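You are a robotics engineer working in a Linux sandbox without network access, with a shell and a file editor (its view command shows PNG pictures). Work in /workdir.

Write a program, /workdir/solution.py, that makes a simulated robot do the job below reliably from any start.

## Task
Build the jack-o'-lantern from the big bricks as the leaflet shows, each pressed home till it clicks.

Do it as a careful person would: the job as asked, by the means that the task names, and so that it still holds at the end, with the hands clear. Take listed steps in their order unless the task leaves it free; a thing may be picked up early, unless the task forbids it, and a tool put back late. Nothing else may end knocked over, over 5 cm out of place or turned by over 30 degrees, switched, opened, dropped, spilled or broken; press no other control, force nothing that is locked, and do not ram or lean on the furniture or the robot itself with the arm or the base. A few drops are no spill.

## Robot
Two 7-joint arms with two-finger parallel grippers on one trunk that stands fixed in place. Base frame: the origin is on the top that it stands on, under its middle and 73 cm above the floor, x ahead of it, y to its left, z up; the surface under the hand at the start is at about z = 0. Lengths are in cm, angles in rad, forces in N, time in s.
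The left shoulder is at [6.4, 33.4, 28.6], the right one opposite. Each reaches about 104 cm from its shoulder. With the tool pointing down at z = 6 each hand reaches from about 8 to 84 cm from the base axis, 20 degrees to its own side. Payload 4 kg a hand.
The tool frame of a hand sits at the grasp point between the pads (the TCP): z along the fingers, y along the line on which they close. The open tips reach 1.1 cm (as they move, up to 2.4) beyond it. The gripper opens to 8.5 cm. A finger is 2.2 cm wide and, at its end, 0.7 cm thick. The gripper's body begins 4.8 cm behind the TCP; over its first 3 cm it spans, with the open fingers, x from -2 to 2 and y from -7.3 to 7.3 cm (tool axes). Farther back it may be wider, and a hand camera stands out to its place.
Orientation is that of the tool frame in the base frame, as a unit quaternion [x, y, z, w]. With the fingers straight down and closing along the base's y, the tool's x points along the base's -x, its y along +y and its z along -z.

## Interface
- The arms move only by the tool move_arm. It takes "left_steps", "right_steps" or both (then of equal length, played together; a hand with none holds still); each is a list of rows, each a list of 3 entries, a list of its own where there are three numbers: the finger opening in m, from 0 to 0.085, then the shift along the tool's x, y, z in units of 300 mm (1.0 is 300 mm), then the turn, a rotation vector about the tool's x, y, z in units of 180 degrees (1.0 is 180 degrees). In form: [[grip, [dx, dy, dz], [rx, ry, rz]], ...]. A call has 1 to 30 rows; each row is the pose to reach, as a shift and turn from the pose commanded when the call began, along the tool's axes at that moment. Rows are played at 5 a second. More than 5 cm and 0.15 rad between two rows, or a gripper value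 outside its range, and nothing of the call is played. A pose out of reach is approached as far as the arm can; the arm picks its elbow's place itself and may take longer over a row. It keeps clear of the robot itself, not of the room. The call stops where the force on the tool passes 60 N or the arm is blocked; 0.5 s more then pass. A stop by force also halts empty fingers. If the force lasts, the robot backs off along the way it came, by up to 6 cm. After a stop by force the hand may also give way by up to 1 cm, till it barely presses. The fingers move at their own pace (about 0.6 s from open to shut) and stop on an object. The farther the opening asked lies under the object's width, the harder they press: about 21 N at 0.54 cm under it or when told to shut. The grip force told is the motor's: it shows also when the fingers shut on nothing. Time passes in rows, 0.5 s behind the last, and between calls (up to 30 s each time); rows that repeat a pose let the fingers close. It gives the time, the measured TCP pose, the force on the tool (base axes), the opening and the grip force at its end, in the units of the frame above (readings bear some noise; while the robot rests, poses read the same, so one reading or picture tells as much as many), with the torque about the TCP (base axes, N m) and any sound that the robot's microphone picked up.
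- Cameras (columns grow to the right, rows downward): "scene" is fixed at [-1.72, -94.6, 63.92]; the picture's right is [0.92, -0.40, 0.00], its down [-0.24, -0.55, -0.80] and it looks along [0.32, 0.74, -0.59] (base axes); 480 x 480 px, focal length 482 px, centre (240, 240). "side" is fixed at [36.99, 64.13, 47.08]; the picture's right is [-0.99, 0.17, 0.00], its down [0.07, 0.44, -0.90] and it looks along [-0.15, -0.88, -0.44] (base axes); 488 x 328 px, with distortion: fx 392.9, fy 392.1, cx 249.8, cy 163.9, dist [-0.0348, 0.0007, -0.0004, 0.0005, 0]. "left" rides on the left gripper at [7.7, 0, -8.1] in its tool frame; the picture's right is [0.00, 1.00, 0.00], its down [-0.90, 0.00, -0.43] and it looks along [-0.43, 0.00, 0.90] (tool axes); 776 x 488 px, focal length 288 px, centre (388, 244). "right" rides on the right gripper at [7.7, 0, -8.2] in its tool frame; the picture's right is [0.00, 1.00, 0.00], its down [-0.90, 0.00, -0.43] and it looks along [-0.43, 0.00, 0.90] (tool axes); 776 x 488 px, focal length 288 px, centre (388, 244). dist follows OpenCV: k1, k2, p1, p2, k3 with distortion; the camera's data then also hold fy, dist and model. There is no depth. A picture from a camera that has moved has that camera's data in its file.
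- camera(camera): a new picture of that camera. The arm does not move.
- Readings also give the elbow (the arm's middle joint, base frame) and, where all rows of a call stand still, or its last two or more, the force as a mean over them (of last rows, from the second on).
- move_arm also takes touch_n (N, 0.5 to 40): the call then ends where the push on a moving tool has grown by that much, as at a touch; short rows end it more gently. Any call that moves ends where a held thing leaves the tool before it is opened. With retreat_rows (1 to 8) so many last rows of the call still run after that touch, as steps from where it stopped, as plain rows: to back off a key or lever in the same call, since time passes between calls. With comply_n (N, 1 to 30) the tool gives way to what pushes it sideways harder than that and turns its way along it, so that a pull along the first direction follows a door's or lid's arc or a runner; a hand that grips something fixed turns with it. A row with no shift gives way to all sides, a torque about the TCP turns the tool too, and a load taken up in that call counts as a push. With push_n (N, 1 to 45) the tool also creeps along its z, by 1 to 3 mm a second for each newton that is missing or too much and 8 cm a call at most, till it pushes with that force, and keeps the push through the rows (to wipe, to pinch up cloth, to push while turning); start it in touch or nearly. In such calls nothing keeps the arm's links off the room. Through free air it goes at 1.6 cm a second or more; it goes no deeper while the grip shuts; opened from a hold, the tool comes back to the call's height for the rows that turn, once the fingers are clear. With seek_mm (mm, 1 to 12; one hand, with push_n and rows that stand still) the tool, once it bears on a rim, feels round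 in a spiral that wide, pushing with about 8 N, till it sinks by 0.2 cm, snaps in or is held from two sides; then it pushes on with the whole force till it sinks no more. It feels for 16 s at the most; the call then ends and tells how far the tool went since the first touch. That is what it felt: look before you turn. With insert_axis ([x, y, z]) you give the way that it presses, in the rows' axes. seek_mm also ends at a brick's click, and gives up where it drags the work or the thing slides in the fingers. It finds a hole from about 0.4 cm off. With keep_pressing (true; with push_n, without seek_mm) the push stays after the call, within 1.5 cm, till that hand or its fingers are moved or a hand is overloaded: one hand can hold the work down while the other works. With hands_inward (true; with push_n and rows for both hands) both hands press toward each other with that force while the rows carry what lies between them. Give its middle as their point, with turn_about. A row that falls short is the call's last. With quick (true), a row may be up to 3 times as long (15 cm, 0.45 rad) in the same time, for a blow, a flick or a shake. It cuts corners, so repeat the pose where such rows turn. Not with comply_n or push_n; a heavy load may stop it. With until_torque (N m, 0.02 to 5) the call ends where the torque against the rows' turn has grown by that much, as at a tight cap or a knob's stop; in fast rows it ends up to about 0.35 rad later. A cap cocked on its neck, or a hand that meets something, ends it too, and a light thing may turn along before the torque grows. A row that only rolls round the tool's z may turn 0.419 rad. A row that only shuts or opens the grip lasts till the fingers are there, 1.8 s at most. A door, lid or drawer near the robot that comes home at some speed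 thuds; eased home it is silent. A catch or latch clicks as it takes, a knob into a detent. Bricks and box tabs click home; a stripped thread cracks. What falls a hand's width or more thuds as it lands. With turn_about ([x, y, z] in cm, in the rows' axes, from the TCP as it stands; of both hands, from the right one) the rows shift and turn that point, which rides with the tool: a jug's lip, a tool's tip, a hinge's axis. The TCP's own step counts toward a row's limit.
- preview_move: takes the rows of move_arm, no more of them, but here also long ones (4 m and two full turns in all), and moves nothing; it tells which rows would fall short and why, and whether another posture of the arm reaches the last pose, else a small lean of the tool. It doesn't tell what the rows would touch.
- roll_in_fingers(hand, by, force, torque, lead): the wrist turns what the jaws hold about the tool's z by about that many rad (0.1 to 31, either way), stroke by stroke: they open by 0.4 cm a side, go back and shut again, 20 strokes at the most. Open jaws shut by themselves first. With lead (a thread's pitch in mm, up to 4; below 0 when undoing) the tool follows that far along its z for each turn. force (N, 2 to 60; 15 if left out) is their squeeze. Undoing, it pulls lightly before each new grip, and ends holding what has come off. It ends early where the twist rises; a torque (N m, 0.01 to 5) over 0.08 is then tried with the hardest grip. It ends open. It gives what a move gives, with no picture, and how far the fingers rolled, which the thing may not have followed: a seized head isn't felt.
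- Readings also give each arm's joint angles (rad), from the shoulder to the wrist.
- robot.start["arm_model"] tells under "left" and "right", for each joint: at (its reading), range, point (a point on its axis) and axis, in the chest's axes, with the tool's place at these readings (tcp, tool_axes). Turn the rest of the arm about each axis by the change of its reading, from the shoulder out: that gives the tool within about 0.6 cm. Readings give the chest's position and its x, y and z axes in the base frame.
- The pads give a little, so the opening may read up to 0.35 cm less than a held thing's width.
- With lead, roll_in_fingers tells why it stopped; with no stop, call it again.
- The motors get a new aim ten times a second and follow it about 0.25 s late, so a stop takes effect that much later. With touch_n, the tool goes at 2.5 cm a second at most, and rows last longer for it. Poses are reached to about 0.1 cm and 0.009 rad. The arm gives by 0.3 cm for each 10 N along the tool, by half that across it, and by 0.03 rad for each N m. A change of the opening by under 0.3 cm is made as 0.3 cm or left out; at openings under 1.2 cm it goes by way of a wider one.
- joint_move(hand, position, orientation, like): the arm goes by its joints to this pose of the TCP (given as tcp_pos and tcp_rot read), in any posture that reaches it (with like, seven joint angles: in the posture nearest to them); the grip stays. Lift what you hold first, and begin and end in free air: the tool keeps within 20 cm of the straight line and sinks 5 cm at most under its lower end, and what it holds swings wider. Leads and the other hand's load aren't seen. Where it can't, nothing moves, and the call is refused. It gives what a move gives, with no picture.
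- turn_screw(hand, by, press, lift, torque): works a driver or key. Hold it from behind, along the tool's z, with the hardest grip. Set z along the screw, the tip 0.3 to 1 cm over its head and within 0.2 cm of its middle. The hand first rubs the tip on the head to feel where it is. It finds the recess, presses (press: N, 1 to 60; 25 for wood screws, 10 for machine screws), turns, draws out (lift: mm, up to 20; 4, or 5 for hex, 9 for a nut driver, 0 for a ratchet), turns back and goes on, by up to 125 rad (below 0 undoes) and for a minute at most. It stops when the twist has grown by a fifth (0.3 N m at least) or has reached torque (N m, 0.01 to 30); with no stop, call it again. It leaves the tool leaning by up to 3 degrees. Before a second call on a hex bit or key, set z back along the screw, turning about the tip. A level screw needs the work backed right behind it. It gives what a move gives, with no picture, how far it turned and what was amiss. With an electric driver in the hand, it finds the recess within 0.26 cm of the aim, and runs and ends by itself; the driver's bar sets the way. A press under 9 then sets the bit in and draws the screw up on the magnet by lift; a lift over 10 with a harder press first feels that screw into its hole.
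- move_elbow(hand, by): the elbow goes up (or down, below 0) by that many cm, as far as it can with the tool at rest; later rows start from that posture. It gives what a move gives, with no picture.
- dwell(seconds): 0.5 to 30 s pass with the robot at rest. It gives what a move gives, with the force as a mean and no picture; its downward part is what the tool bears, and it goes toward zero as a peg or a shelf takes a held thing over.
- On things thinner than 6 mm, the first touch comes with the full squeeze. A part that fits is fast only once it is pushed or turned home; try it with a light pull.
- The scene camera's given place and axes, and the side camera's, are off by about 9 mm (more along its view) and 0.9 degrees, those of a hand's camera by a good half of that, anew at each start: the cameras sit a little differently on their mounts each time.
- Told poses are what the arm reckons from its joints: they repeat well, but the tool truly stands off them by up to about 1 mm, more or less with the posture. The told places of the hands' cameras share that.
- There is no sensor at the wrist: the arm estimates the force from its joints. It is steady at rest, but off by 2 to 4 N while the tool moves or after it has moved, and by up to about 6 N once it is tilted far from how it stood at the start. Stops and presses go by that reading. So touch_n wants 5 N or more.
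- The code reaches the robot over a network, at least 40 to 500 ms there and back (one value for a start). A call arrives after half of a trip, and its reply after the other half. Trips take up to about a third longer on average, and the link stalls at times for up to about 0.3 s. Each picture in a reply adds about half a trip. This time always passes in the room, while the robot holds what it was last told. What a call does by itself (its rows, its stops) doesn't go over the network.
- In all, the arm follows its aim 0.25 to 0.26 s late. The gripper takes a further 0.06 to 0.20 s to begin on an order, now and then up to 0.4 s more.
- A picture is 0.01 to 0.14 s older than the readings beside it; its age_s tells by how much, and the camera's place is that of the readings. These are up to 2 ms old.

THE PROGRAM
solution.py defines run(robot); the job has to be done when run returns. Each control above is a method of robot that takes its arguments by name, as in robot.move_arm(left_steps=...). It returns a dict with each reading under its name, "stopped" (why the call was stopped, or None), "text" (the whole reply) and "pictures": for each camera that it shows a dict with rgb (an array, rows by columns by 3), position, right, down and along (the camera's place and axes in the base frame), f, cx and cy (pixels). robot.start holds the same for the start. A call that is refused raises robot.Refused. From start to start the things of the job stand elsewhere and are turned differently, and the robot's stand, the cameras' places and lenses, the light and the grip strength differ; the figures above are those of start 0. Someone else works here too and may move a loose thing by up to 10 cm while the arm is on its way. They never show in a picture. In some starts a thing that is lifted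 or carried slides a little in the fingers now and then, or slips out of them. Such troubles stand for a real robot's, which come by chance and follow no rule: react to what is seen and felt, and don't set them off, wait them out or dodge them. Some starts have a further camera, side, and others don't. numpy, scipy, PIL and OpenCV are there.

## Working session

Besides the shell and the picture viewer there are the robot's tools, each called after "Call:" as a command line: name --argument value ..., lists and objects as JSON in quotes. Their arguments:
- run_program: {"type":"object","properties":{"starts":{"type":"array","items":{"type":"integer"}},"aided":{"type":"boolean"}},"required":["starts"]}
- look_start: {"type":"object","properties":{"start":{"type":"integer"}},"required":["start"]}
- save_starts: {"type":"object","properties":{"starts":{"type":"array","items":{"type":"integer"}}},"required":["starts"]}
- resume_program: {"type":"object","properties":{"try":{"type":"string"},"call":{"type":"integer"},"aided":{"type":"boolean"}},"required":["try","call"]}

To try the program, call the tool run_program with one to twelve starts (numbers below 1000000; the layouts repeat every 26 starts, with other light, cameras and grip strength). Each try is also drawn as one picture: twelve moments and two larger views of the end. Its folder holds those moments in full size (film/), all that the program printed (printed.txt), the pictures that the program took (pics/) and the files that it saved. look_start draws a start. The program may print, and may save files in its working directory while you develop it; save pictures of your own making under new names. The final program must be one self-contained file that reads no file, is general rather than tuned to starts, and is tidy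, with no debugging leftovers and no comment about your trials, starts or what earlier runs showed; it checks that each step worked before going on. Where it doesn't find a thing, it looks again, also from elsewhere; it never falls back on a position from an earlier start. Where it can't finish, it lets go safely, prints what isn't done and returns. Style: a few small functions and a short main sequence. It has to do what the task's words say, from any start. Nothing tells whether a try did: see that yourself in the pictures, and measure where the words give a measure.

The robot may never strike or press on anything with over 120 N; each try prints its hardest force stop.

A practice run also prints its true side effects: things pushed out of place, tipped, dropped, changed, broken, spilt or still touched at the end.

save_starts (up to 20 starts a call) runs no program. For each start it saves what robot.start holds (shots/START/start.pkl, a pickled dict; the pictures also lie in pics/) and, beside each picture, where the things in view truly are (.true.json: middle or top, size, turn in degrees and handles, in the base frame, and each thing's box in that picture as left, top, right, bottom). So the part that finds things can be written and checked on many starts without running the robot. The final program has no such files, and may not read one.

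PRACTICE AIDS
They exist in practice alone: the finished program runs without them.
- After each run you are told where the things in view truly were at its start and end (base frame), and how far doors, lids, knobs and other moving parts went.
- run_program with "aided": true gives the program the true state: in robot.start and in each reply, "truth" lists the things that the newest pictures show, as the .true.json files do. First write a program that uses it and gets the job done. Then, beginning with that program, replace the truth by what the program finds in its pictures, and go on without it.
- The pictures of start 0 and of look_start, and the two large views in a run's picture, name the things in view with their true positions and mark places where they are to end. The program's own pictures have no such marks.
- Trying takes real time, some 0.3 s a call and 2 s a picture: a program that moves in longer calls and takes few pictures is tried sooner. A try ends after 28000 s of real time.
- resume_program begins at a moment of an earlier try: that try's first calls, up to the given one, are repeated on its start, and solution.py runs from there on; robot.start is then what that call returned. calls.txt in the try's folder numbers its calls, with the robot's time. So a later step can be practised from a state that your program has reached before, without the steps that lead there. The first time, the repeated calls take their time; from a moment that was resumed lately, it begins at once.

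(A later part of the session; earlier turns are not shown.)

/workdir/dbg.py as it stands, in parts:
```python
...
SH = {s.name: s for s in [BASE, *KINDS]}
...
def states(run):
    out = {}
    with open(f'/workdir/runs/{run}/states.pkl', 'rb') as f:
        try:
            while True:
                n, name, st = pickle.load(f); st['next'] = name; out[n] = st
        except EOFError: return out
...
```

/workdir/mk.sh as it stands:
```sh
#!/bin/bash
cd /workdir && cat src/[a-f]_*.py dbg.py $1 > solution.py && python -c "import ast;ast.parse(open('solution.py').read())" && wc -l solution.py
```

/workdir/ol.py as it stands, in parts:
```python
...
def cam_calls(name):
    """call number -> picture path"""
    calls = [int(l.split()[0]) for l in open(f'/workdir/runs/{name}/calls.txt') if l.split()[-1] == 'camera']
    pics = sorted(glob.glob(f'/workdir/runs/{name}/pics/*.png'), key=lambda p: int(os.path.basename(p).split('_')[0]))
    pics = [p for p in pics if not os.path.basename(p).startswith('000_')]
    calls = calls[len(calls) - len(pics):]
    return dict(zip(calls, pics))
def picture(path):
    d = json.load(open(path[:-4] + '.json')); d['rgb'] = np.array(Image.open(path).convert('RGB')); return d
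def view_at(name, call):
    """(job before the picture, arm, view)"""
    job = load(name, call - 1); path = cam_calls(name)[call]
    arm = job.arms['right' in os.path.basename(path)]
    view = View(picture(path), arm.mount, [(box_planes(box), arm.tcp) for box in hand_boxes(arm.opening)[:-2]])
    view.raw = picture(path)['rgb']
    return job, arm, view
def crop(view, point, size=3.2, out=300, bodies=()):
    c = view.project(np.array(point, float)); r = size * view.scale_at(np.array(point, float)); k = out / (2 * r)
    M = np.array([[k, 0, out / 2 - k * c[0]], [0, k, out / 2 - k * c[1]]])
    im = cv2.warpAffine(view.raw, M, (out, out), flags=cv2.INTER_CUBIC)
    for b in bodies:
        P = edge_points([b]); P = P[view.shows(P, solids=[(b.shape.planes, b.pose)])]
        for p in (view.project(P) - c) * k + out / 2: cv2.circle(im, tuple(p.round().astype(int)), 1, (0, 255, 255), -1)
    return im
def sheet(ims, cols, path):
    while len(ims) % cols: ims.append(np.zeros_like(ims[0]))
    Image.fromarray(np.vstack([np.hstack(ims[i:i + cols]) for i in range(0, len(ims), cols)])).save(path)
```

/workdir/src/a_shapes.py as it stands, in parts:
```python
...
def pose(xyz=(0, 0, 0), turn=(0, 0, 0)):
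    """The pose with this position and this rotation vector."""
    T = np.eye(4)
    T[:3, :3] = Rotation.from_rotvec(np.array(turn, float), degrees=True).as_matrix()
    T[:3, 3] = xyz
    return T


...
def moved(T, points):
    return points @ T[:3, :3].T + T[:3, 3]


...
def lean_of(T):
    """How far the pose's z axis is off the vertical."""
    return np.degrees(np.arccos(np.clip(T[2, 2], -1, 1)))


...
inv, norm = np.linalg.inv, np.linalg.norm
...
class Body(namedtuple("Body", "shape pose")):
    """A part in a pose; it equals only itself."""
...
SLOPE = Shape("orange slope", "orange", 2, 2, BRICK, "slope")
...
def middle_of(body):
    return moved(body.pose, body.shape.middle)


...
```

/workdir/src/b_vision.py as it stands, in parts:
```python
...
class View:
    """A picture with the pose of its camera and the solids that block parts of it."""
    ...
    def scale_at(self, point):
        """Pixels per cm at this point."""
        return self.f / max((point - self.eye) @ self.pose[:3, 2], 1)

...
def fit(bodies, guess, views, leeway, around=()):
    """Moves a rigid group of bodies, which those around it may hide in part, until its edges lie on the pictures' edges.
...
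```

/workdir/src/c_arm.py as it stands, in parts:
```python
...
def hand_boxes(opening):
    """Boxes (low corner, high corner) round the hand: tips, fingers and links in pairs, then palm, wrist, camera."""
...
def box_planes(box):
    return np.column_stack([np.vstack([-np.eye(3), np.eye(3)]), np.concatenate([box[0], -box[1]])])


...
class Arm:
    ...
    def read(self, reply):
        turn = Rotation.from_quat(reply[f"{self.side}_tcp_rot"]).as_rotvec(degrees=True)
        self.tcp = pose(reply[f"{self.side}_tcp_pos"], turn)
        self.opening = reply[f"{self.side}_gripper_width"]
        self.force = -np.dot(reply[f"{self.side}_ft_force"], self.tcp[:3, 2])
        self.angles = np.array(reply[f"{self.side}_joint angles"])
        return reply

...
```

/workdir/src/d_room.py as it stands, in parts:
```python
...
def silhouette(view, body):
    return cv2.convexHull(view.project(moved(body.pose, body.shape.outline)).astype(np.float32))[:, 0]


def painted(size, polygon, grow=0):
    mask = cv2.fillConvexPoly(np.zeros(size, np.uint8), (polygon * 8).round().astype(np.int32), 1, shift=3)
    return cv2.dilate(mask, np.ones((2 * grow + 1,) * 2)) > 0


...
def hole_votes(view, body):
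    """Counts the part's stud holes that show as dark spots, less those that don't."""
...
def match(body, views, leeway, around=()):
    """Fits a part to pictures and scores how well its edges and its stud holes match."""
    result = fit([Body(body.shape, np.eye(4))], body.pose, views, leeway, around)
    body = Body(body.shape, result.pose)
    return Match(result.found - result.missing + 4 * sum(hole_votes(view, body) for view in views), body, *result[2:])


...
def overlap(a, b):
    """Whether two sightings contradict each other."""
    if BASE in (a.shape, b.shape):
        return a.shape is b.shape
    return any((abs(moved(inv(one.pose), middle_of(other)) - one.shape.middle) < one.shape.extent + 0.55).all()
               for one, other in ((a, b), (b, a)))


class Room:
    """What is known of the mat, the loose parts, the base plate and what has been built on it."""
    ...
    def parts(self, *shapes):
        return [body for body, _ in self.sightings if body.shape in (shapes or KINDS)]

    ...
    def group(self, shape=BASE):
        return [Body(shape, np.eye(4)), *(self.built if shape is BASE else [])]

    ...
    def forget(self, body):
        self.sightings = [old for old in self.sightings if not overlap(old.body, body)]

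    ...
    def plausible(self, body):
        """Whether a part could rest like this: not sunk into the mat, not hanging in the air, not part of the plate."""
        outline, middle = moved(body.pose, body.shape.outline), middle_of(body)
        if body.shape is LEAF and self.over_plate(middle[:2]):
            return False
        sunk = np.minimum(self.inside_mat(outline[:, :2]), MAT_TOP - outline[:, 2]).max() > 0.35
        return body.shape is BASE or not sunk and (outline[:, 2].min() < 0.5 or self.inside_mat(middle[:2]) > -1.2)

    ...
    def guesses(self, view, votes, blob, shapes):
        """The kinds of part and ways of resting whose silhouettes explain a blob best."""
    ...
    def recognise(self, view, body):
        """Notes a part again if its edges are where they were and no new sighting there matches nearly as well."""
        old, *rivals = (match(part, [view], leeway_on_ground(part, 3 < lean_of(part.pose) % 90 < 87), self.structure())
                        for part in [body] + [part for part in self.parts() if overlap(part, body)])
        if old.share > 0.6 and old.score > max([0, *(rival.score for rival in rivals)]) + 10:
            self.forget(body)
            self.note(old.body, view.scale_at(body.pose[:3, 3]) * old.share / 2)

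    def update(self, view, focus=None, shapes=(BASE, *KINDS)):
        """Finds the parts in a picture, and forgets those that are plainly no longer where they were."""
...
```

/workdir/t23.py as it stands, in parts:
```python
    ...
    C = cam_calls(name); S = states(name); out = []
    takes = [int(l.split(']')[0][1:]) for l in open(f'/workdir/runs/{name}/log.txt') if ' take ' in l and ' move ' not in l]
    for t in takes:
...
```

View /workdir/tmp/a.png

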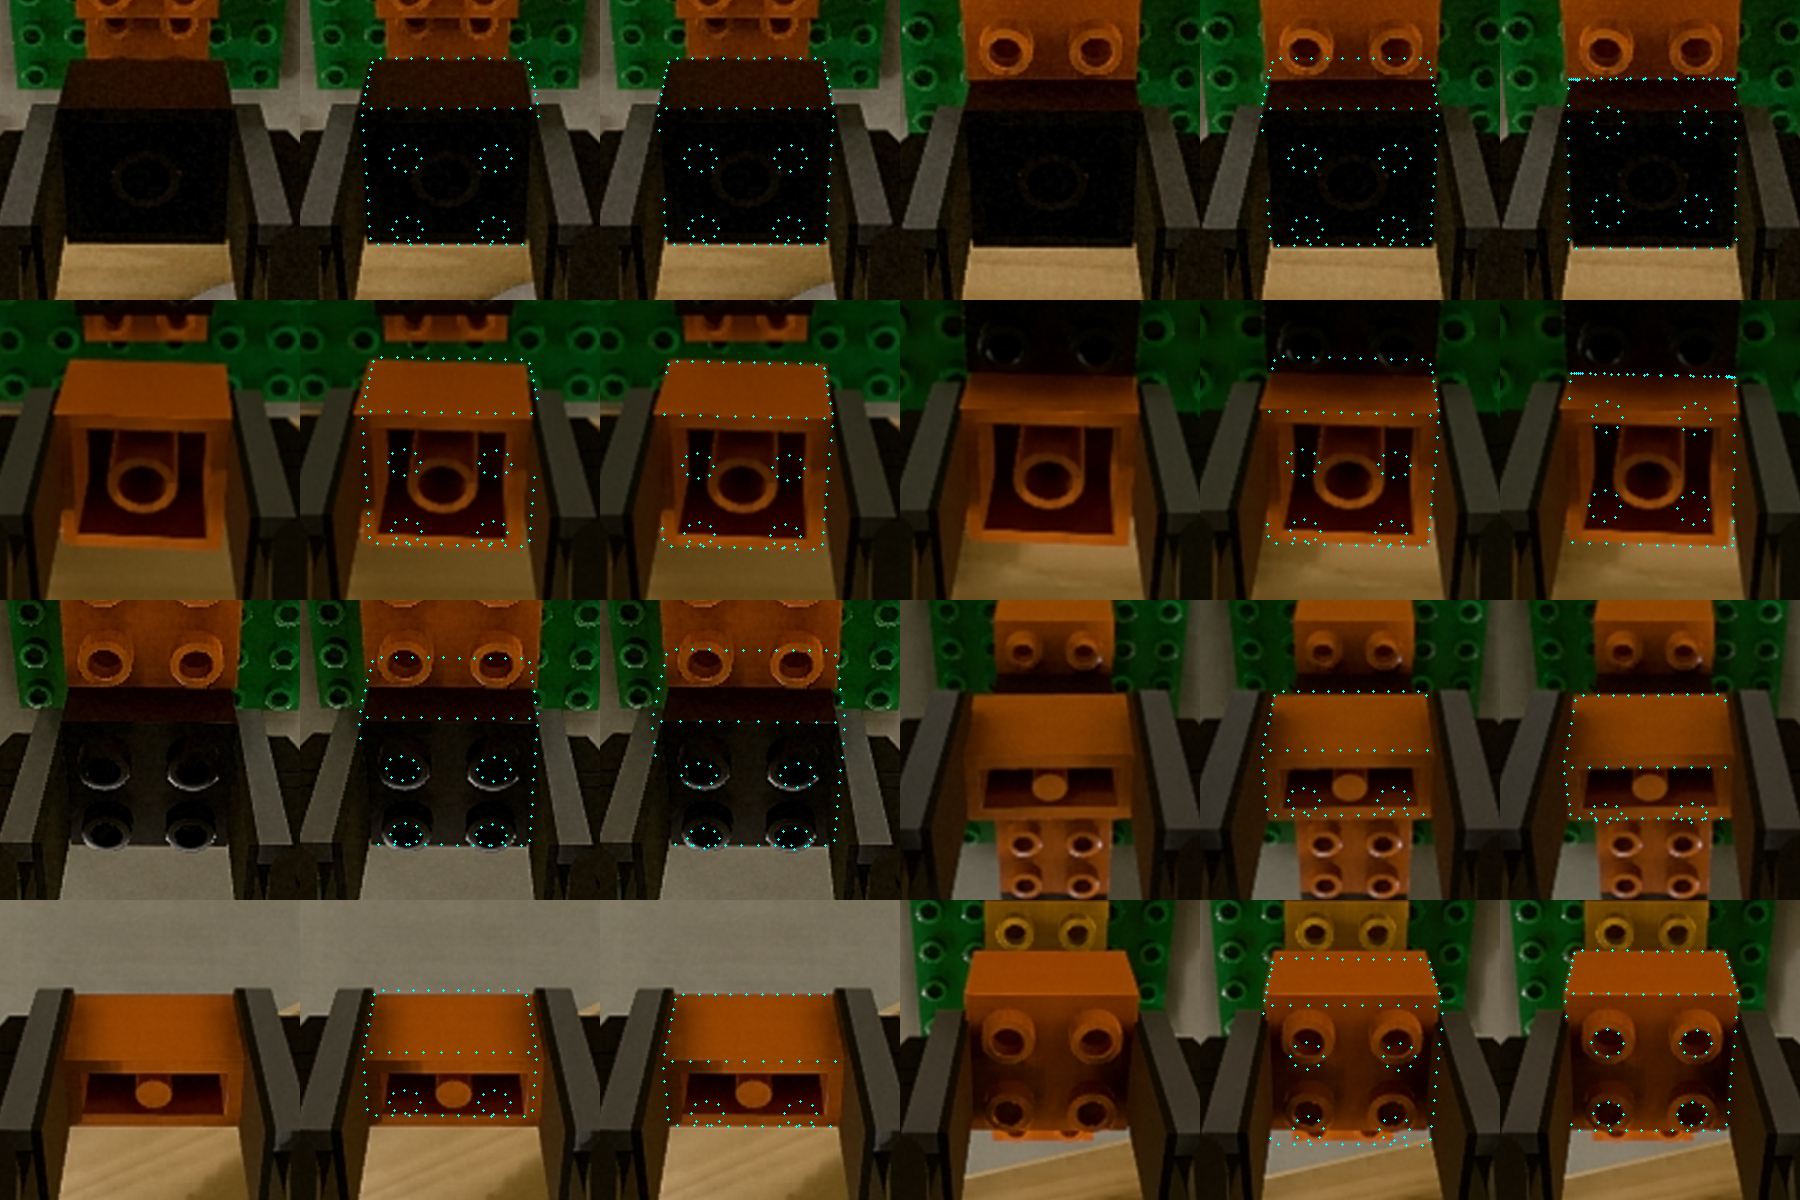

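```bash
cd /workdir && cat t23.py; cat t21.py; cat > t51.py <<'EOF'
from ol import *
import sys,re
def log(*a): pass
res=[];ims=[]
for d in sorted(sum((glob.glob(f'/workdir/runs/{r}*') for r in sys.argv[1:]),[])):
    name=os.path.basename(d)
    if not os.path.exists(d+'/states.pkl'): continue
    ST=states(name); cams=cam_calls(name)
    lines=open(d+'/log.txt').read().split('\n')
    want=False
    for l in lines:
        if '] take ' in l: want=True
        elif 'TROUBLE' in l: want=False
        elif want and '  hold' in l:
            want=False; call=int(l[1:l.index(']')])
            if call not in cams or call not in ST: continue
            path=cams[call]; m,g,ld,tcp,op=ST[call]['arms']['right' in os.path.basename(path)]
            if not ld: continue
            view=View(picture(path), m, [(box_planes(box), tcp) for box in hand_boxes(op)[:-2]]); view.raw=picture(path)['rgb']
            body=Body(SH[ld[0]], tcp@ld[1])
            if body.shape is SLOPE or 30<lean_of(body.pose)<150: continue
            flip=Body(body.shape, body.pose@pose((0,0,body.shape.height),(180,0,0)))
            view.blockers=view.blockers
            a,b=(match(x,[view],(0.1,0.1,0.1,1,1,1)) for x in (body,flip))
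            res.append((b.score-a.score,name,call,ld[0],round(a.score),round(b.score),round(lean_of(body.pose)),crop(view,middle_of(body),3,200)))
res.sort(key=lambda r:-r[0])
print(len(res))
for r in res[:27]: print(round(r[0]),*r[1:-1])
sheet([r[-1] for r in res[:27]],9,'/workdir/tmp/a.png')
EOF
python t51.py 039 037 035
```

```text
from t21 import *
def score(view, shape, at):
    r = fit([Body(shape, np.eye(4))], at, [view], (0.1, 0.1, 0.1, 1, 1, 1))
    return r.found - r.missing + 4 * hole_votes(view, Body(shape, r.pose))
for name in sys.argv[1:]:
    C = cam_calls(name); S = states(name); out = []
    takes = [int(l.split(']')[0][1:]) for l in open(f'/workdir/runs/{name}/log.txt') if ' take ' in l and ' move ' not in l]
    for t in takes:
        if t + 5 not in C: continue
        job, arm, view = view_at(name, t + 5)
        if not arm.load: continue
        load_ = S[t + 5]['arms'][arm.side == 'right'][2]
        body = Body(SH[load_[0]], arm.tcp @ load_[1])
        sc = []
        for shape in (shape for shape in KINDS if shape.colour == body.shape.colour):
            for quarter in range(4 // shape.turns):
                spare = (shape.half[::-1] if quarter % 2 else shape.half) - body.shape.half
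                if abs(spare[1]) < 0.1 and not (shape is body.shape and quarter == 0):
                    sc += [(score(view, shape, body.pose @ pose((end * spare[0], 0, 0), (0, 0, 90 * quarter))), shape.name) for end in (-1, 1)]
        if sc: out.append(f'{body.shape.name[:2]}{body.shape.name[-1]}:{score(view, *body):.0f}/{max(sc)[0]:.0f}{max(sc)[1][-1]}')
    print(name, ' '.join(out))
# classification regression on the survey pictures (and untouched approach pictures) of runs
import sys
from ol import *
NAME = {'green base plate':'base plate','orange two-by-three brick':'orange 2x3','orange two-by-two brick':'orange 2x2','black two-by-four brick':'black 2x4','yellow two-by-two brick':'yellow 2x2','orange one-by-two brick':'orange 2x1','black two-by-two brick':'black 2x2','orange two-by-two sloped brick':'orange slope','orange two-by-four brick':'orange 2x4'}
def truth(layout):
    out = {}
    for f in glob.glob(f'/workdir/shots/{layout}/pics/*.true.json'):
        d = json.load(open(f))
        for t in (d if isinstance(d, list) else d.get('things', d.get('truth'))):
            if t['name'] in NAME: out[tuple(t['centre'])] = (NAME[t['name']], t)
    return out
if __name__ == '__main__':
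  tot = dict(ok=0, bad=0, extra=0); t0 = time.time(); ims = []
  for name in sys.argv[1:]:
    T = truth(int(name.split('start')[1]) % 26); C = cam_calls(name); S = states(name)
    ready = next(n for n in sorted(S) if S[n]['room'] and len(S[n]['room'][1]) > 3)
    for call in [c for c in C if c <= ready]:
        job = load(name, ready); room = job.room; site = room.site()
        arm = job.arms['right' in os.path.basename(C[call])]
        tcp = S[call - 1]['arms'][arm.side == 'right'][3]
        view = View(picture(C[call]), arm.mount, [(box_planes(box), tcp) for box in hand_boxes(8.5)[:-2]])
        room.sightings = []; room.set_site(site, 0); room.update(view)
        for b, q in room.sightings:
            m = middle_of(b); k = min(T, key=lambda k: norm(np.array(k[:2]) - m[:2])); d = norm(np.array(k[:2]) - m[:2])
            if d < 1.5:
                good = T[k][0] == b.shape.name and d < 0.6
            else: good = b.shape in (SLOPE, LEAF, STALK, TILE)
            tot['ok' if good else 'bad'] += 1
            if not good: ims.append(crop(view, m, 4.5, 200, [b])); print(name, call, b.shape.name, m.round(1), f'lean {lean_of(b.pose):.0f} q {q:.1f}', '| truth', T[k][0], round(d, 1))
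  print(tot, time.time() - t0)
  if ims: sheet(ims, 6, f'bad_{sys.argv[1]}.png')
467
48 039_start1019 387 black 2x2 17 65 1
46 039_start1022 227 orange 2x2 28 74 2
33 039_start1022 559 orange 2x1 10 43 1
32 039_start1034 510 orange 2x1 16 48 1
21 039_start1064 327 yellow 2x2 19 40 7
20 039_start1019 367 black 2x2 23 43 2
-10 039_start1022 253 orange 2x2 21 11 9
-11 035_start155 412 black 2x2 24 13 0
-16 035_start138 287 black 2x2 36 20 0
-18 035_start150 328 black 2x2 35 17 1
-20 035_start138 398 orange 2x1 48 28 179
-20 035_start154 348 black 2x2 47 27 0
-20 035_start155 400 black 2x2 38 18 0
-20 039_start1059 510 orange 2x1 48 28 1
-21 039_start1027 591 orange 2x1 -15 -36 10
-22 035_start151 302 orange 2x1 52 30 0
-22 037_start1023 471 orange 2x1 52 30 0
-22 039_start1019 347 black 2x2 51 29 0
-22 039_start1027 427 black 2x2 45 23 0
-22 039_start1034 301 black 2x2 14 -8 0
-22 039_start1059 286 black 2x2 30 8 0
-24 037_start1016 582 orange 2x1 48 24 0
-24 039_start1019 465 black 2x2 40 16 0
-24 039_start1034 283 black 2x2 25 1 0
-24 039_start1034 446 black 2x2 36 12 0
-26 035_start151 249 black 2x2 40 14 0
-26 037_start1014 322 black 2x2 42 16 0
```

View /workdir/tmp/a.png

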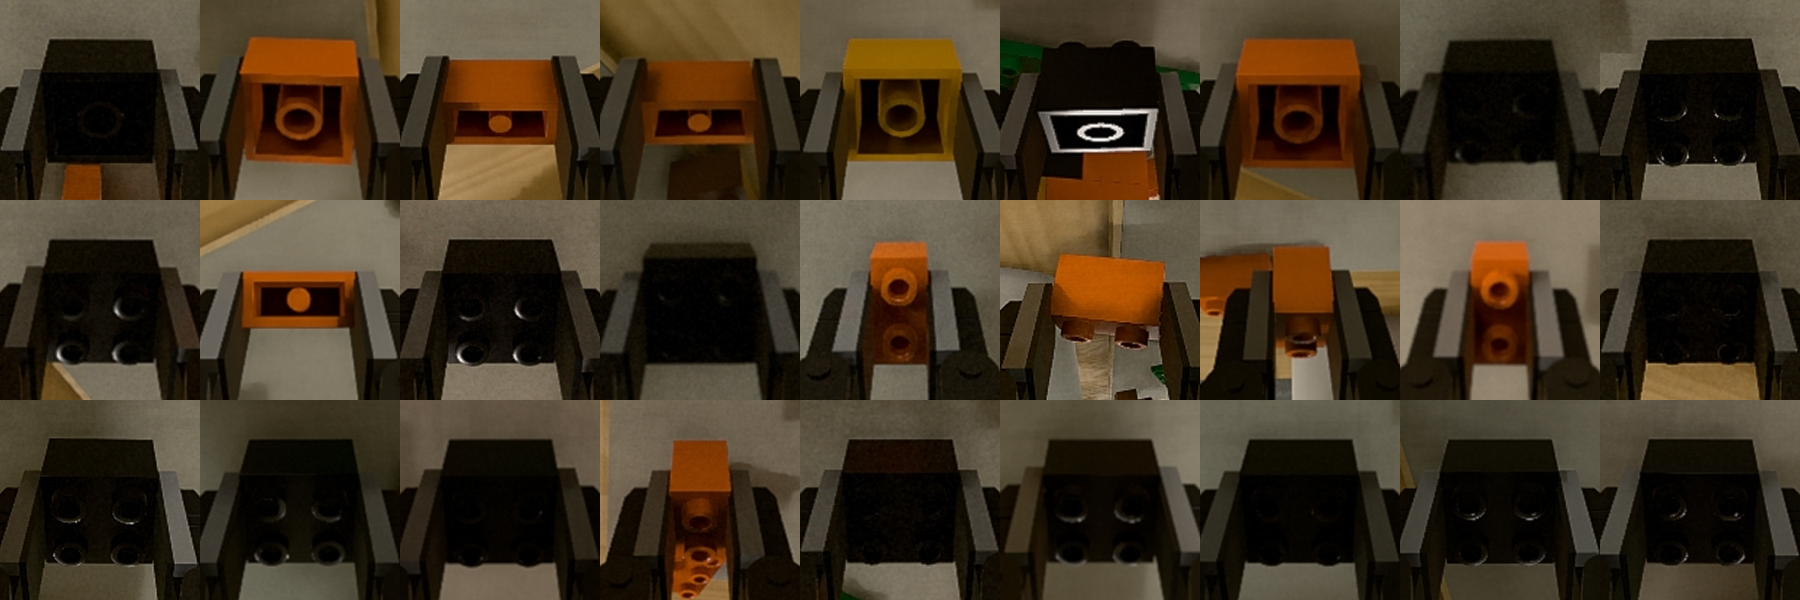

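```bash
cd /workdir && pr(){ awk -F'[][]' -v a=$2 -v b=$3 '$2>=a && $2<=b' runs/039_start$1/log.txt | cut -c1-160; echo; }; pr 1022 205 300; pr 1019 345 387; pr 1064 312 360; pr 1034 484 512; pr 1022 520 560
```

```text
[208]   hold [ 0.12 -0.06 -0.02  0.06 -0.32 -0.2 ] 0.94 82 3.15
[210] TROUBLE INJECTED slip of orange 2x2 at site-rel [-3.4  0.4  9.9] [ 23.7 -14.1  10.8]
[219]   settle orange 2x2 12 3 -> orange 2x2 120 0.67 104 [20.8 -6.1  2.3] 3
[219]   settle brown 2x2 3 3 -> brown 2x2 260 0.82 59 [13.6 -9.4  1. ] 1
[222] take orange 2x2 [20.7 -6.2  2.3] left  tilt 3 lean 3 cost 0.1
[227]   hold [-0.07 -0.05  0.02 -0.36 -0.52 -0.55] 0.63 55 3.19
[229]   hold [-0.13  0.11 -0.05 -0.45  0.07 -0.35] 0.61 51 3.19
[229]   site [-0.    0.1   0.    0.03  0.2   0.24] 0.98 608
[232]   hold [-0.66 -0.03  0.01 -0.44 31.31  0.13] 0.57 49 3.19
[232]   site [ 0.03 -0.   -0.01 -0.    0.1   0.02] 0.98 512
[232] TROUBLE the orange 2x2 has slid in the fingers [ 22.7 -14.5   7.3]
[236]   hold [  0.75  -0.03   0.38   0.42 -30.93  -0.43] 0.63 60 3.19
[238]   hold [-0.17 -0.03 -0.   -0.05 -0.12  0.08] 0.67 62 3.19
[241]   hold [ 0.36  0.1   0.33 -0.22 -7.07 -0.03] 0.58 50 3.19
[241]   settle brown 2x2 3 3 -> brown 2x2 264 0.82 57 [13.6 -9.4  1. ] 1
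[243]   hold [-0.13  0.03 -0.07 -0.09  0.23  0.11] 0.6 51 3.19
[244]   set down [25.84 -0.35  1.63] 0
[248] take orange 2x2 [25.4 -0.6  1.9] left  tilt 0 lean 0 cost 0.1
[253]   hold [ 0.22  0.05  0.02 -0.09 -8.69  0.1 ] 0.59 51 3.15
[253] TROUBLE the hand does not hold a orange 2x2 as planned [25.6 -0.5  7. ]
[256] HEARD heard: thud
[256] TROUBLE INJECTED slip of orange 2x2 at site-rel [-3.4 13.  19.5] [23.4 -1.4 20.4]
[264]   settle orange 2x2 12 3 -> orange 2x2 246 0.92 18 [33.6 -5.   1.9] 0
[266] take orange 2x2 [33.7 -4.9  1.9] left  tilt 0 lean 0 cost 0.1
[271]   hold [-0.07  0.02 -0.    0.02  0.06 -0.05] 0.9 79 3.15
[273]   hold [-0.17 -0.04 -0.02  0.02 -0.73 -0.15] 0.82 76 3.15
[273]   site [ 0.01 -0.09 -0.04  0.11  0.06  0.06] 0.93 403
[276]   hold [ 0.02 -0.01  0.05 -0.07  0.   -0.14] 0.83 73 3.15
[276]   site [ 0.02 -0.02 -0.01  0.08  0.03 -0.06] 0.92 375
[277]   down (-0.04, 0.02) [-0.    0.   -0.33  0.21  0.11  0.13] 4.8 3
[278]   sound heard: click
[278]   push 11 [ 0.01 -0.06 -0.04  0.1  -0.12  0.13] 11.6 4
[280] BUILT 4
[282] take orange 2x2 [ 36.  -28.9   1.9] left  tilt 0 lean 0 cost 0.7
[287]   hold [-0.05 -0.02 -0.06  0.23 -0.29 -0.58] 0.94 89 3.19
[288] TROUBLE INJECTED slip of orange 2x2 at site-rel [4.4 0.1 9.2] [ 31.6 -14.2  10.1]
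[298]   settle yellow 2x2 2 3 -> yellow 2x2 303 0.9 31 [ 38.6 -14.7   1.9] 0
[298] search orange 2x2 [ 32. -14.  10.]

[347]   hold [ 0.01 -0.06 -0.02  0.12  0.44  0.09] 0.8 69 3.15
[349] TROUBLE INJECTED slip of black 2x2 at site-rel [-3.2  0.  13. ] [ 25.8 -26.8  13.9]
[360]   settle black 2x2 4 3 -> black 2x2 81 0.66 81 [ 27.9 -36.    2.2] 4
[362] take black 2x2 [ 28.  -36.    2.2] right move tilt 30 lean 1 cost 0.8
[367]   hold [ 0.07 -0.06 -0.11 -1.96 -0.14  0.09] 0.61 53 3.15
[369] TROUBLE INJECTED slip of black 2x2 at site-rel [12.1 12.4  5.5] [ 40.4 -13.7   6.4]
[377]   settle orange 2x1 16 3 -> orange 2x1 201 0.87 30 [ 31.9 -16.1   1.8] 1
[377]   settle black 2x2 4 3 -> black 2x2 101 0.66 102 [ 39.5 -12.7   2.3] 1
[382] take black 2x2 [ 39.5 -12.7   2.3] left  tilt 1 lean 1 cost 0.1
[387]   hold [ 0.01 -0.06 -0.02 -0.03  0.52  0.01] 0.59 51 3.15

[317]   settle green 2x3 plate 2 3 -> green 2x3 plate -53 0.47 234 [ 27.8 -21.7   3.1] 76
[317]   settle yellow 2x2 2 3 -> yellow 2x2 199 0.78 72 [ 28.7 -14.6   2.2] 1
[322] take yellow 2x2 [ 28.6 -14.5   2.2] left  tilt 0 lean 0 cost 0.1
[327]   hold [ 0.18  0.06  0.11 -0.03 -6.18 -0.  ] 0.62 54 3.17
[327] TROUBLE the hand does not hold a yellow 2x2 as planned [ 28.6 -14.4   7.4]
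[331]   hold [ 0.09 -0.13  0.03  0.14 -0.32 -0.02] 0.59 51 3.17
[333]   hold [-0.23 -0.   -0.11 -0.01  7.74  0.13] 0.66 57 3.17
[335] HEARD heard: thud
[335] TROUBLE INJECTED slip of yellow 2x2 at site-rel [ 4.7 17.2 18.7] [ 35.5 -11.   19.6]
[345]   settle yellow 2x2 2 3 -> yellow 2x2 308 0.91 29 [ 24.1 -14.    1.8] 0
[350] take yellow 2x2 [ 24.1 -14.    1.9] left  tilt 0 lean 0 cost 0.1
[355]   hold [-0.06 -0.04 -0.04  0.06  0.01  0.04] 0.91 79 3.17
[357]   hold [-0.01  0.09 -0.01 -0.03 -0.01 -0.1 ] 0.9 78 3.17
[357]   site [ 0.03 -0.08  0.05  0.15 -0.08 -0.11] 0.96 488
[360]   hold [-0.01  0.02 -0.01  0.08 -0.   -0.15] 0.93 81 3.17
[360]   site [-0.01  0.01 -0.    0.14 -0.12 -0.  ] 0.93 484

[485] HEARD heard: thud
[485] TROUBLE INJECTED slip of orange 2x1 at site-rel [-1.  -2.5 14.5] [ 23.3 -15.4  15.4]
[494]   settle brown tile 3 3 -> brown tile -97 0.32 185 [17.2 -6.7  2.1] 107
[494]   settle orange 2x1 16 3 -> orange 2x1 4 0.5 101 [14.5 -8.8  1.1] 13
[494] search orange 2x1 [ 23. -15.  15.]
[503]   settle orange 2x1 16 4 -> orange 2x1 166 0.74 82 [14.6 -8.8  1.4] 1
[505] take orange 2x1 [14.6 -8.7  1.4] left  tilt 1 lean 1 cost 0.1
[510]   hold [ 0.08 -0.08 -0.06  0.29  0.76  0.17] 0.63 37 3.16
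[512]   hold [ -0.11   0.01  -0.19   0.07 -10.24   0.15] 0.68 43 3.16
[512]   site [-0.06 -0.05 -0.02 -0.02  0.17 -0.03] 0.86 520
[512] TROUBLE the orange 2x1 has slid in the fingers [ 23.9 -22.9  13.9]

[520] BUILT 11
[522] take orange 2x1 [24.3 12.1  1.9] right  tilt 0 lean 0 cost 0.9
[527]   hold [-0.03  0.07 -0.11 -0.07 -0.12  0.02] 0.78 46 3.15
[530]   hold [-0.11 -0.03 -0.04 -0.01 -0.06  0.09] 0.92 55 3.15
[530]   site [-0.03  0.15  0.03  0.11 -0.06  0.56] 0.87 485
[533]   hold [ 0.01 -0.01  0.01  0.03 -0.28 -0.  ] 0.88 53 3.15
[533]   site [-0.02 -0.05 -0.    0.11  0.05 -0.48] 0.86 460
[534]   down (-0.04, 0.02) [-0.04 -0.02 -0.17 -0.19  0.04 -0.16] 5.6 11
[535]   sound heard: click
[535]   push 11 [-0.05 -0.03  0.02 -0.08 -0.07 -0.16] 11.2 12
[538] BUILT 12
[541] take orange 2x1 [16.7 26.5  1. ] right move tilt 15 lean 72 cost 1.4
[546]   hold [  0.1    0.03  -0.1    0.04 -16.68   0.17] 0.66 42 3.15
[548]   hold [-0.09 -0.06  0.13  0.22 -1.13  0.12] 0.7 45 3.15
[549]   set down [21.85 25.6   1.52] 0
[554] take orange 2x1 [21.9 25.7  1.9] right  tilt 0 lean 0 cost 0.1
[559]   hold [ 0.21 -0.07  0.43  0.02 -0.86 -0.07] 0.6 35 3.15
```

```bash
cd /workdir && cat > t52.py <<'EOF'
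from ol import *
ims=[]
for name,call in [('039_start1022',222),('039_start1022',248),('039_start1022',554),('039_start1019',382),('039_start1019',362),('039_start1064',322),('039_start1034',505),('039_start1022',541)]:
    job,arm,view=view_at(name,call); room=job.room
    part=min(room.parts(),key=lambda p:norm(middle_of(p)[:2]-(arm.tcp@pose((0,0,7.5)))[:2,3]))
    print(name,call,'old',part.shape.name,middle_of(part).round(1),round(lean_of(part.pose)))
    _id=Room.identify
    def ident(self, view, votes, blob, shapes):
        for g, (shape, at), odds, leeway in self.guesses(view, votes, blob, shapes):
            if norm(moved(at,shape.middle)-middle_of(part))>3: break
            scale = view.scale_at(at[:3, 3]); result = fit(self.group(shape), at, [view], leeway); body = Body(shape, result.pose)
            cover = votes[painted(votes.shape, silhouette(view, body))].sum() / scale ** 2
            rows.append((odds * (cover + 0.04 * (result.found - result.missing) + hole_votes(view, body)), f'    {shape.name} lean {lean_of(body.pose):.0f} z {middle_of(body)[2]:.1f} cover {cover:.1f} f {result.found} m {result.missing} holes {hole_votes(view, body):.1f} odds {odds:.2f} plaus {self.plausible(body)}'))
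        return _id(self, view, votes, blob, shapes)
    rows=[]; Room.identify=ident
    room.forget(part); room.update(view, middle_of(part)); Room.identify=_id
    for s,t in sorted(rows)[::-1][:5]: print(round(s,1),t)
    new=[p for p in room.parts() if overlap(p,part)]
    print('  update',[(p.shape.name,round(lean_of(p.pose))) for p in new])
    room.recognise(view,part); new2=[p for p in room.parts() if overlap(p,part)]
    print('  recog',[(p.shape.name,round(lean_of(p.pose))) for p in new2])
    ims+=[crop(view,middle_of(part),3.5,225),crop(view,middle_of(part),3.5,225,new)]
sheet(ims,8,'/workdir/tmp/a.png')
EOF
python t52.py
```

```text
039_start1022 222 old orange 2x2 [20.8 -6.1  2.3] 3
13.4     orange 2x2 lean 0 z 1.9 cover 11.9 f 53 m 43 holes 1.1 odds 1.00 plaus True
12.9     orange slope lean 180 z 2.3 cover 9.6 f 104 m 0 holes 0.0 odds 0.94 plaus True
12.9     orange 2x2 lean 180 z 2.3 cover 9.6 f 104 m 0 holes 0.0 odds 0.94 plaus True
12.4     orange slope lean 0 z 1.9 cover 10.9 f 38 m 51 holes 2.0 odds 1.00 plaus True
12.4     orange slope lean 180 z 2.3 cover 9.5 f 96 m 6 holes 0.0 odds 0.94 plaus True
  update []
  recog [('orange 2x2', 3)]
039_start1022 248 old orange 2x2 [25.8 -0.4  1.9] 0
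17.4     orange 2x2 lean 0 z 1.9 cover 13.4 f 63 m 32 holes 2.7 odds 1.00 plaus True
14.5     orange slope lean 0 z 1.9 cover 12.3 f 47 m 42 holes 2.0 odds 1.00 plaus True
13.7     orange 2x2 lean 180 z 2.3 cover 10.4 f 103 m 0 holes 0.0 odds 0.94 plaus True
13.6     orange slope lean 180 z 2.3 cover 10.4 f 102 m 0 holes 0.0 odds 0.94 plaus True
13.0     orange slope lean 180 z 2.3 cover 10.2 f 95 m 6 holes 0.0 odds 0.94 plaus True
  update [('orange 2x2', 0)]
  recog [('orange 2x2', 0)]
039_start1022 554 old orange 2x1 [21.8 25.6  1.9] 0
11.1     orange 2x1 lean 0 z 1.9 cover 8.1 f 47 m 21 holes 2.0 odds 1.00 plaus True
8.5     orange 2x1 lean 180 z 2.3 cover 6.1 f 74 m 0 holes 0.0 odds 0.94 plaus True
7.4     orange 2x1 lean 90 z 1.7 cover 6.9 f 33 m 36 holes 2.0 odds 0.85 plaus True
7.1     orange 2x1 lean 0 z 1.9 cover 6.1 f 28 m 51 holes 2.0 odds 1.00 plaus True
6.9     orange 2x1 lean 180 z 2.3 cover 6.1 f 54 m 23 holes 0.0 odds 0.94 plaus True
  update [('orange 2x1', 0)]
  recog [('orange 2x1', 0)]
039_start1019 382 old black 2x2 [ 39.5 -12.7   2.3] 1
13.7     black 2x2 lean 0 z 1.9 cover 12.7 f 60 m 35 holes 0.0 odds 1.00 plaus True
13.0     black 2x2 lean 180 z 2.3 cover 9.9 f 100 m 3 holes 0.0 odds 0.94 plaus True
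7.3     black 2x2 lean 90 z 2.5 cover 9.9 f 31 m 64 holes 0.0 odds 0.85 plaus True
6.5     black 2x2 lean 90 z 2.5 cover 8.6 f 44 m 69 holes 0.0 odds 0.85 plaus True
5.9     black 2x2 lean 90 z 2.5 cover 8.6 f 34 m 76 holes 0.0 odds 0.85 plaus True
  update [('black 2x2', 0)]
  recog [('black 2x2', 1)]
039_start1019 362 old black 2x2 [ 27.9 -36.    2.2] 4
0.2     black 2x2 lean 0 z 1.9 cover 1.8 f 27 m 67 holes 0.0 odds 1.00 plaus True
-0.7     black 2x2 lean 180 z 2.3 cover 0.6 f 35 m 69 holes 0.0 odds 0.94 plaus True
-3.3     black 2x2 lean 90 z 2.5 cover -0.8 f 17 m 93 holes 0.0 odds 0.85 plaus True
-3.9     black 2x2 lean 90 z 2.5 cover -0.8 f 11 m 107 holes 0.0 odds 0.85 plaus True
  update []
  recog [('black 2x2', 1)]
039_start1064 322 old yellow 2x2 [ 28.7 -14.6   2.2] 1
8.2     yellow 2x2 lean 0 z 1.9 cover 3.9 f 52 m 43 holes 4.0 odds 1.00 plaus True
6.3     yellow 2x2 lean 180 z 2.3 cover 2.8 f 101 m 2 holes 0.0 odds 0.94 plaus True
1.3     yellow 2x2 lean 90 z 2.5 cover 1.8 f 53 m 60 holes 0.0 odds 0.85 plaus True
1.1     yellow 2x2 lean 90 z 2.5 cover 1.8 f 51 m 62 holes 0.0 odds 0.85 plaus True
-0.1     yellow 2x2 lean 90 z 2.5 cover 1.6 f 27 m 68 holes -0.2 odds 0.85 plaus True
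  update []
  recog [('yellow 2x2', 0)]
039_start1034 505 old orange 2x1 [14.6 -8.8  1.4] 1
11.5     orange 2x1 lean 0 z 1.0 cover 8.5 f 47 m 22 holes 2.0 odds 1.00 plaus True
9.1     orange 2x1 lean 180 z 1.4 cover 6.7 f 75 m 0 holes 0.0 odds 0.94 plaus True
9.1     orange slope lean 0 z 1.0 cover 6.6 f 52 m 40 holes 2.0 odds 1.00 plaus True
8.1     orange 2x1 lean 90 z 0.8 cover 7.4 f 38 m 31 holes 1.9 odds 0.85 plaus True
5.9     orange slope lean 90 z 1.6 cover 6.3 f 69 m 55 holes 0.0 odds 0.85 plaus True
  update [('orange 2x1', 0)]
  recog [('orange 2x1', 1)]
039_start1022 541 old orange 2x1 [16.9 26.7  1.3] 61
6.6     orange 2x1 lean 72 z 1.0 cover 5.6 f 42 m 27 holes 2.0 odds 0.81 plaus True
6.5     orange 2x1 lean 72 z 1.0 cover 5.7 f 40 m 29 holes 2.0 odds 0.81 plaus True
5.3     orange 2x1 lean 90 z 0.8 cover 4.4 f 60 m 14 holes 0.0 odds 0.85 plaus True
5.0     orange 2x1 lean 64 z 1.1 cover 5.7 f 41 m 28 holes 0.0 odds 0.81 plaus True
4.9     orange 2x1 lean 64 z 1.2 cover 5.7 f 43 m 36 holes 0.0 odds 0.81 plaus True
  update [('orange 2x1', 72)]
  recog [('orange 2x1', 72)]
```

View /workdir/tmp/a.png

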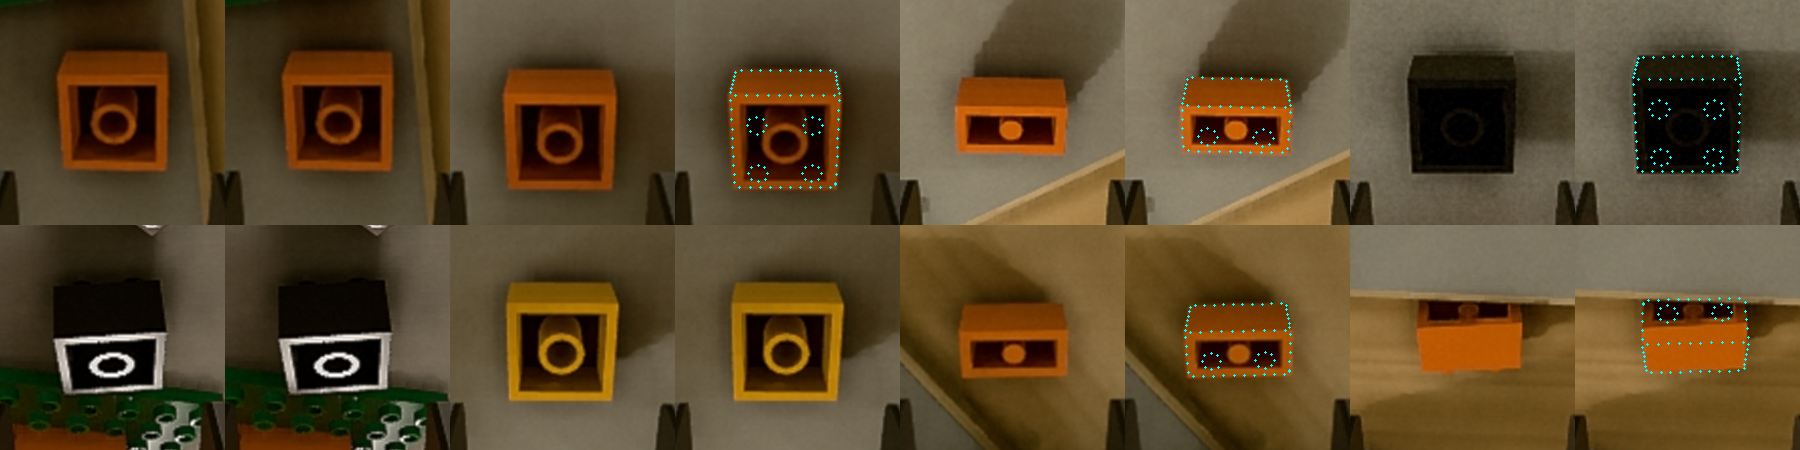

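```bash
cd /workdir && ./mk.sh && sed -i 's/good = T\[k\]\[0\] == b.shape.name and d < 0.6/good = T[k][0] == b.shape.name and d < 0.6 and (lean_of(b.pose) < 40 or b.shape is ORANGE_1 and lean_of(b.pose) < 130)/; s/else: good = b.shape in (SLOPE, LEAF, STALK, TILE)/else: good = b.shape in (SLOPE, LEAF, STALK, TILE) and lean_of(b.pose) < 40/' t21.py && (time python t21.py $(cd runs; ls -d 039* 035_start138 035_start152 ) > tmp/r_before1.txt 2>&1 &  python t21.py $(cd runs; ls -d 031* 035_start151 035_start153) > tmp/r_before2.txt 2>&1; wait); cat tmp/r_before1.txt tmp/r_before2.txt
```

```text
1701 solution.py
Traceback (most recent call last):
  File "/workdir/t21.py", line 29, in <module>
    if not good: ims.append(crop(view, m, 4.5, 200, [b])); print(name, call, b.shape.name, m.round(1), f'lean {lean_of(b.pose):.0f} q {q:.1f}', '| truth', T[k][0], round(d, 1))
                            ~~~~^^^^^^^^^^^^^^^^^^^^^^^^
  File "/workdir/ol.py", line 37, in crop
    im = cv2.warpAffine(view.raw, M, (out, out), flags=cv2.INTER_CUBIC)
                        ^^^^^^^^
AttributeError: 'View' object has no attribute 'raw'
Traceback (most recent call last):
  File "/workdir/t21.py", line 29, in <module>
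    if not good: ims.append(crop(view, m, 4.5, 200, [b])); print(name, call, b.shape.name, m.round(1), f'lean {lean_of(b.pose):.0f} q {q:.1f}', '| truth', T[k][0], round(d, 1))
                            ~~~~^^^^^^^^^^^^^^^^^^^^^^^^
  File "/workdir/ol.py", line 37, in crop
    im = cv2.warpAffine(view.raw, M, (out, out), flags=cv2.INTER_CUBIC)
                        ^^^^^^^^
AttributeError: 'View' object has no attribute 'raw'
real	0m11.185s
user	0m10.970s
sys	0m0.165s
```

```bash
cd /workdir && sed -i 's/        room.sightings = \[\]; room.set_site(site, 0); room.update(view)/        view.raw = picture(C[call])["rgb"]; room.sightings = []; room.set_site(site, 0); room.update(view)/' t21.py && cat > reg.sh <<'EOF'
#!/bin/bash
cd /workdir
python t21.py $(cd runs; ls -d 039* 035_start138 035_start152 ) > tmp/r_$1_1.txt 2>&1 &
python t21.py $(cd runs; ls -d 031* 035_start151 035_start153) > tmp/r_$1_2.txt 2>&1
wait; cat tmp/r_$1_1.txt tmp/r_$1_2.txt
EOF
chmod +x reg.sh; time ./reg.sh before
```

```text
Still running in the background as job /tmp/bash_jobs.1000/a18bd710a536 (pid 21392).
```

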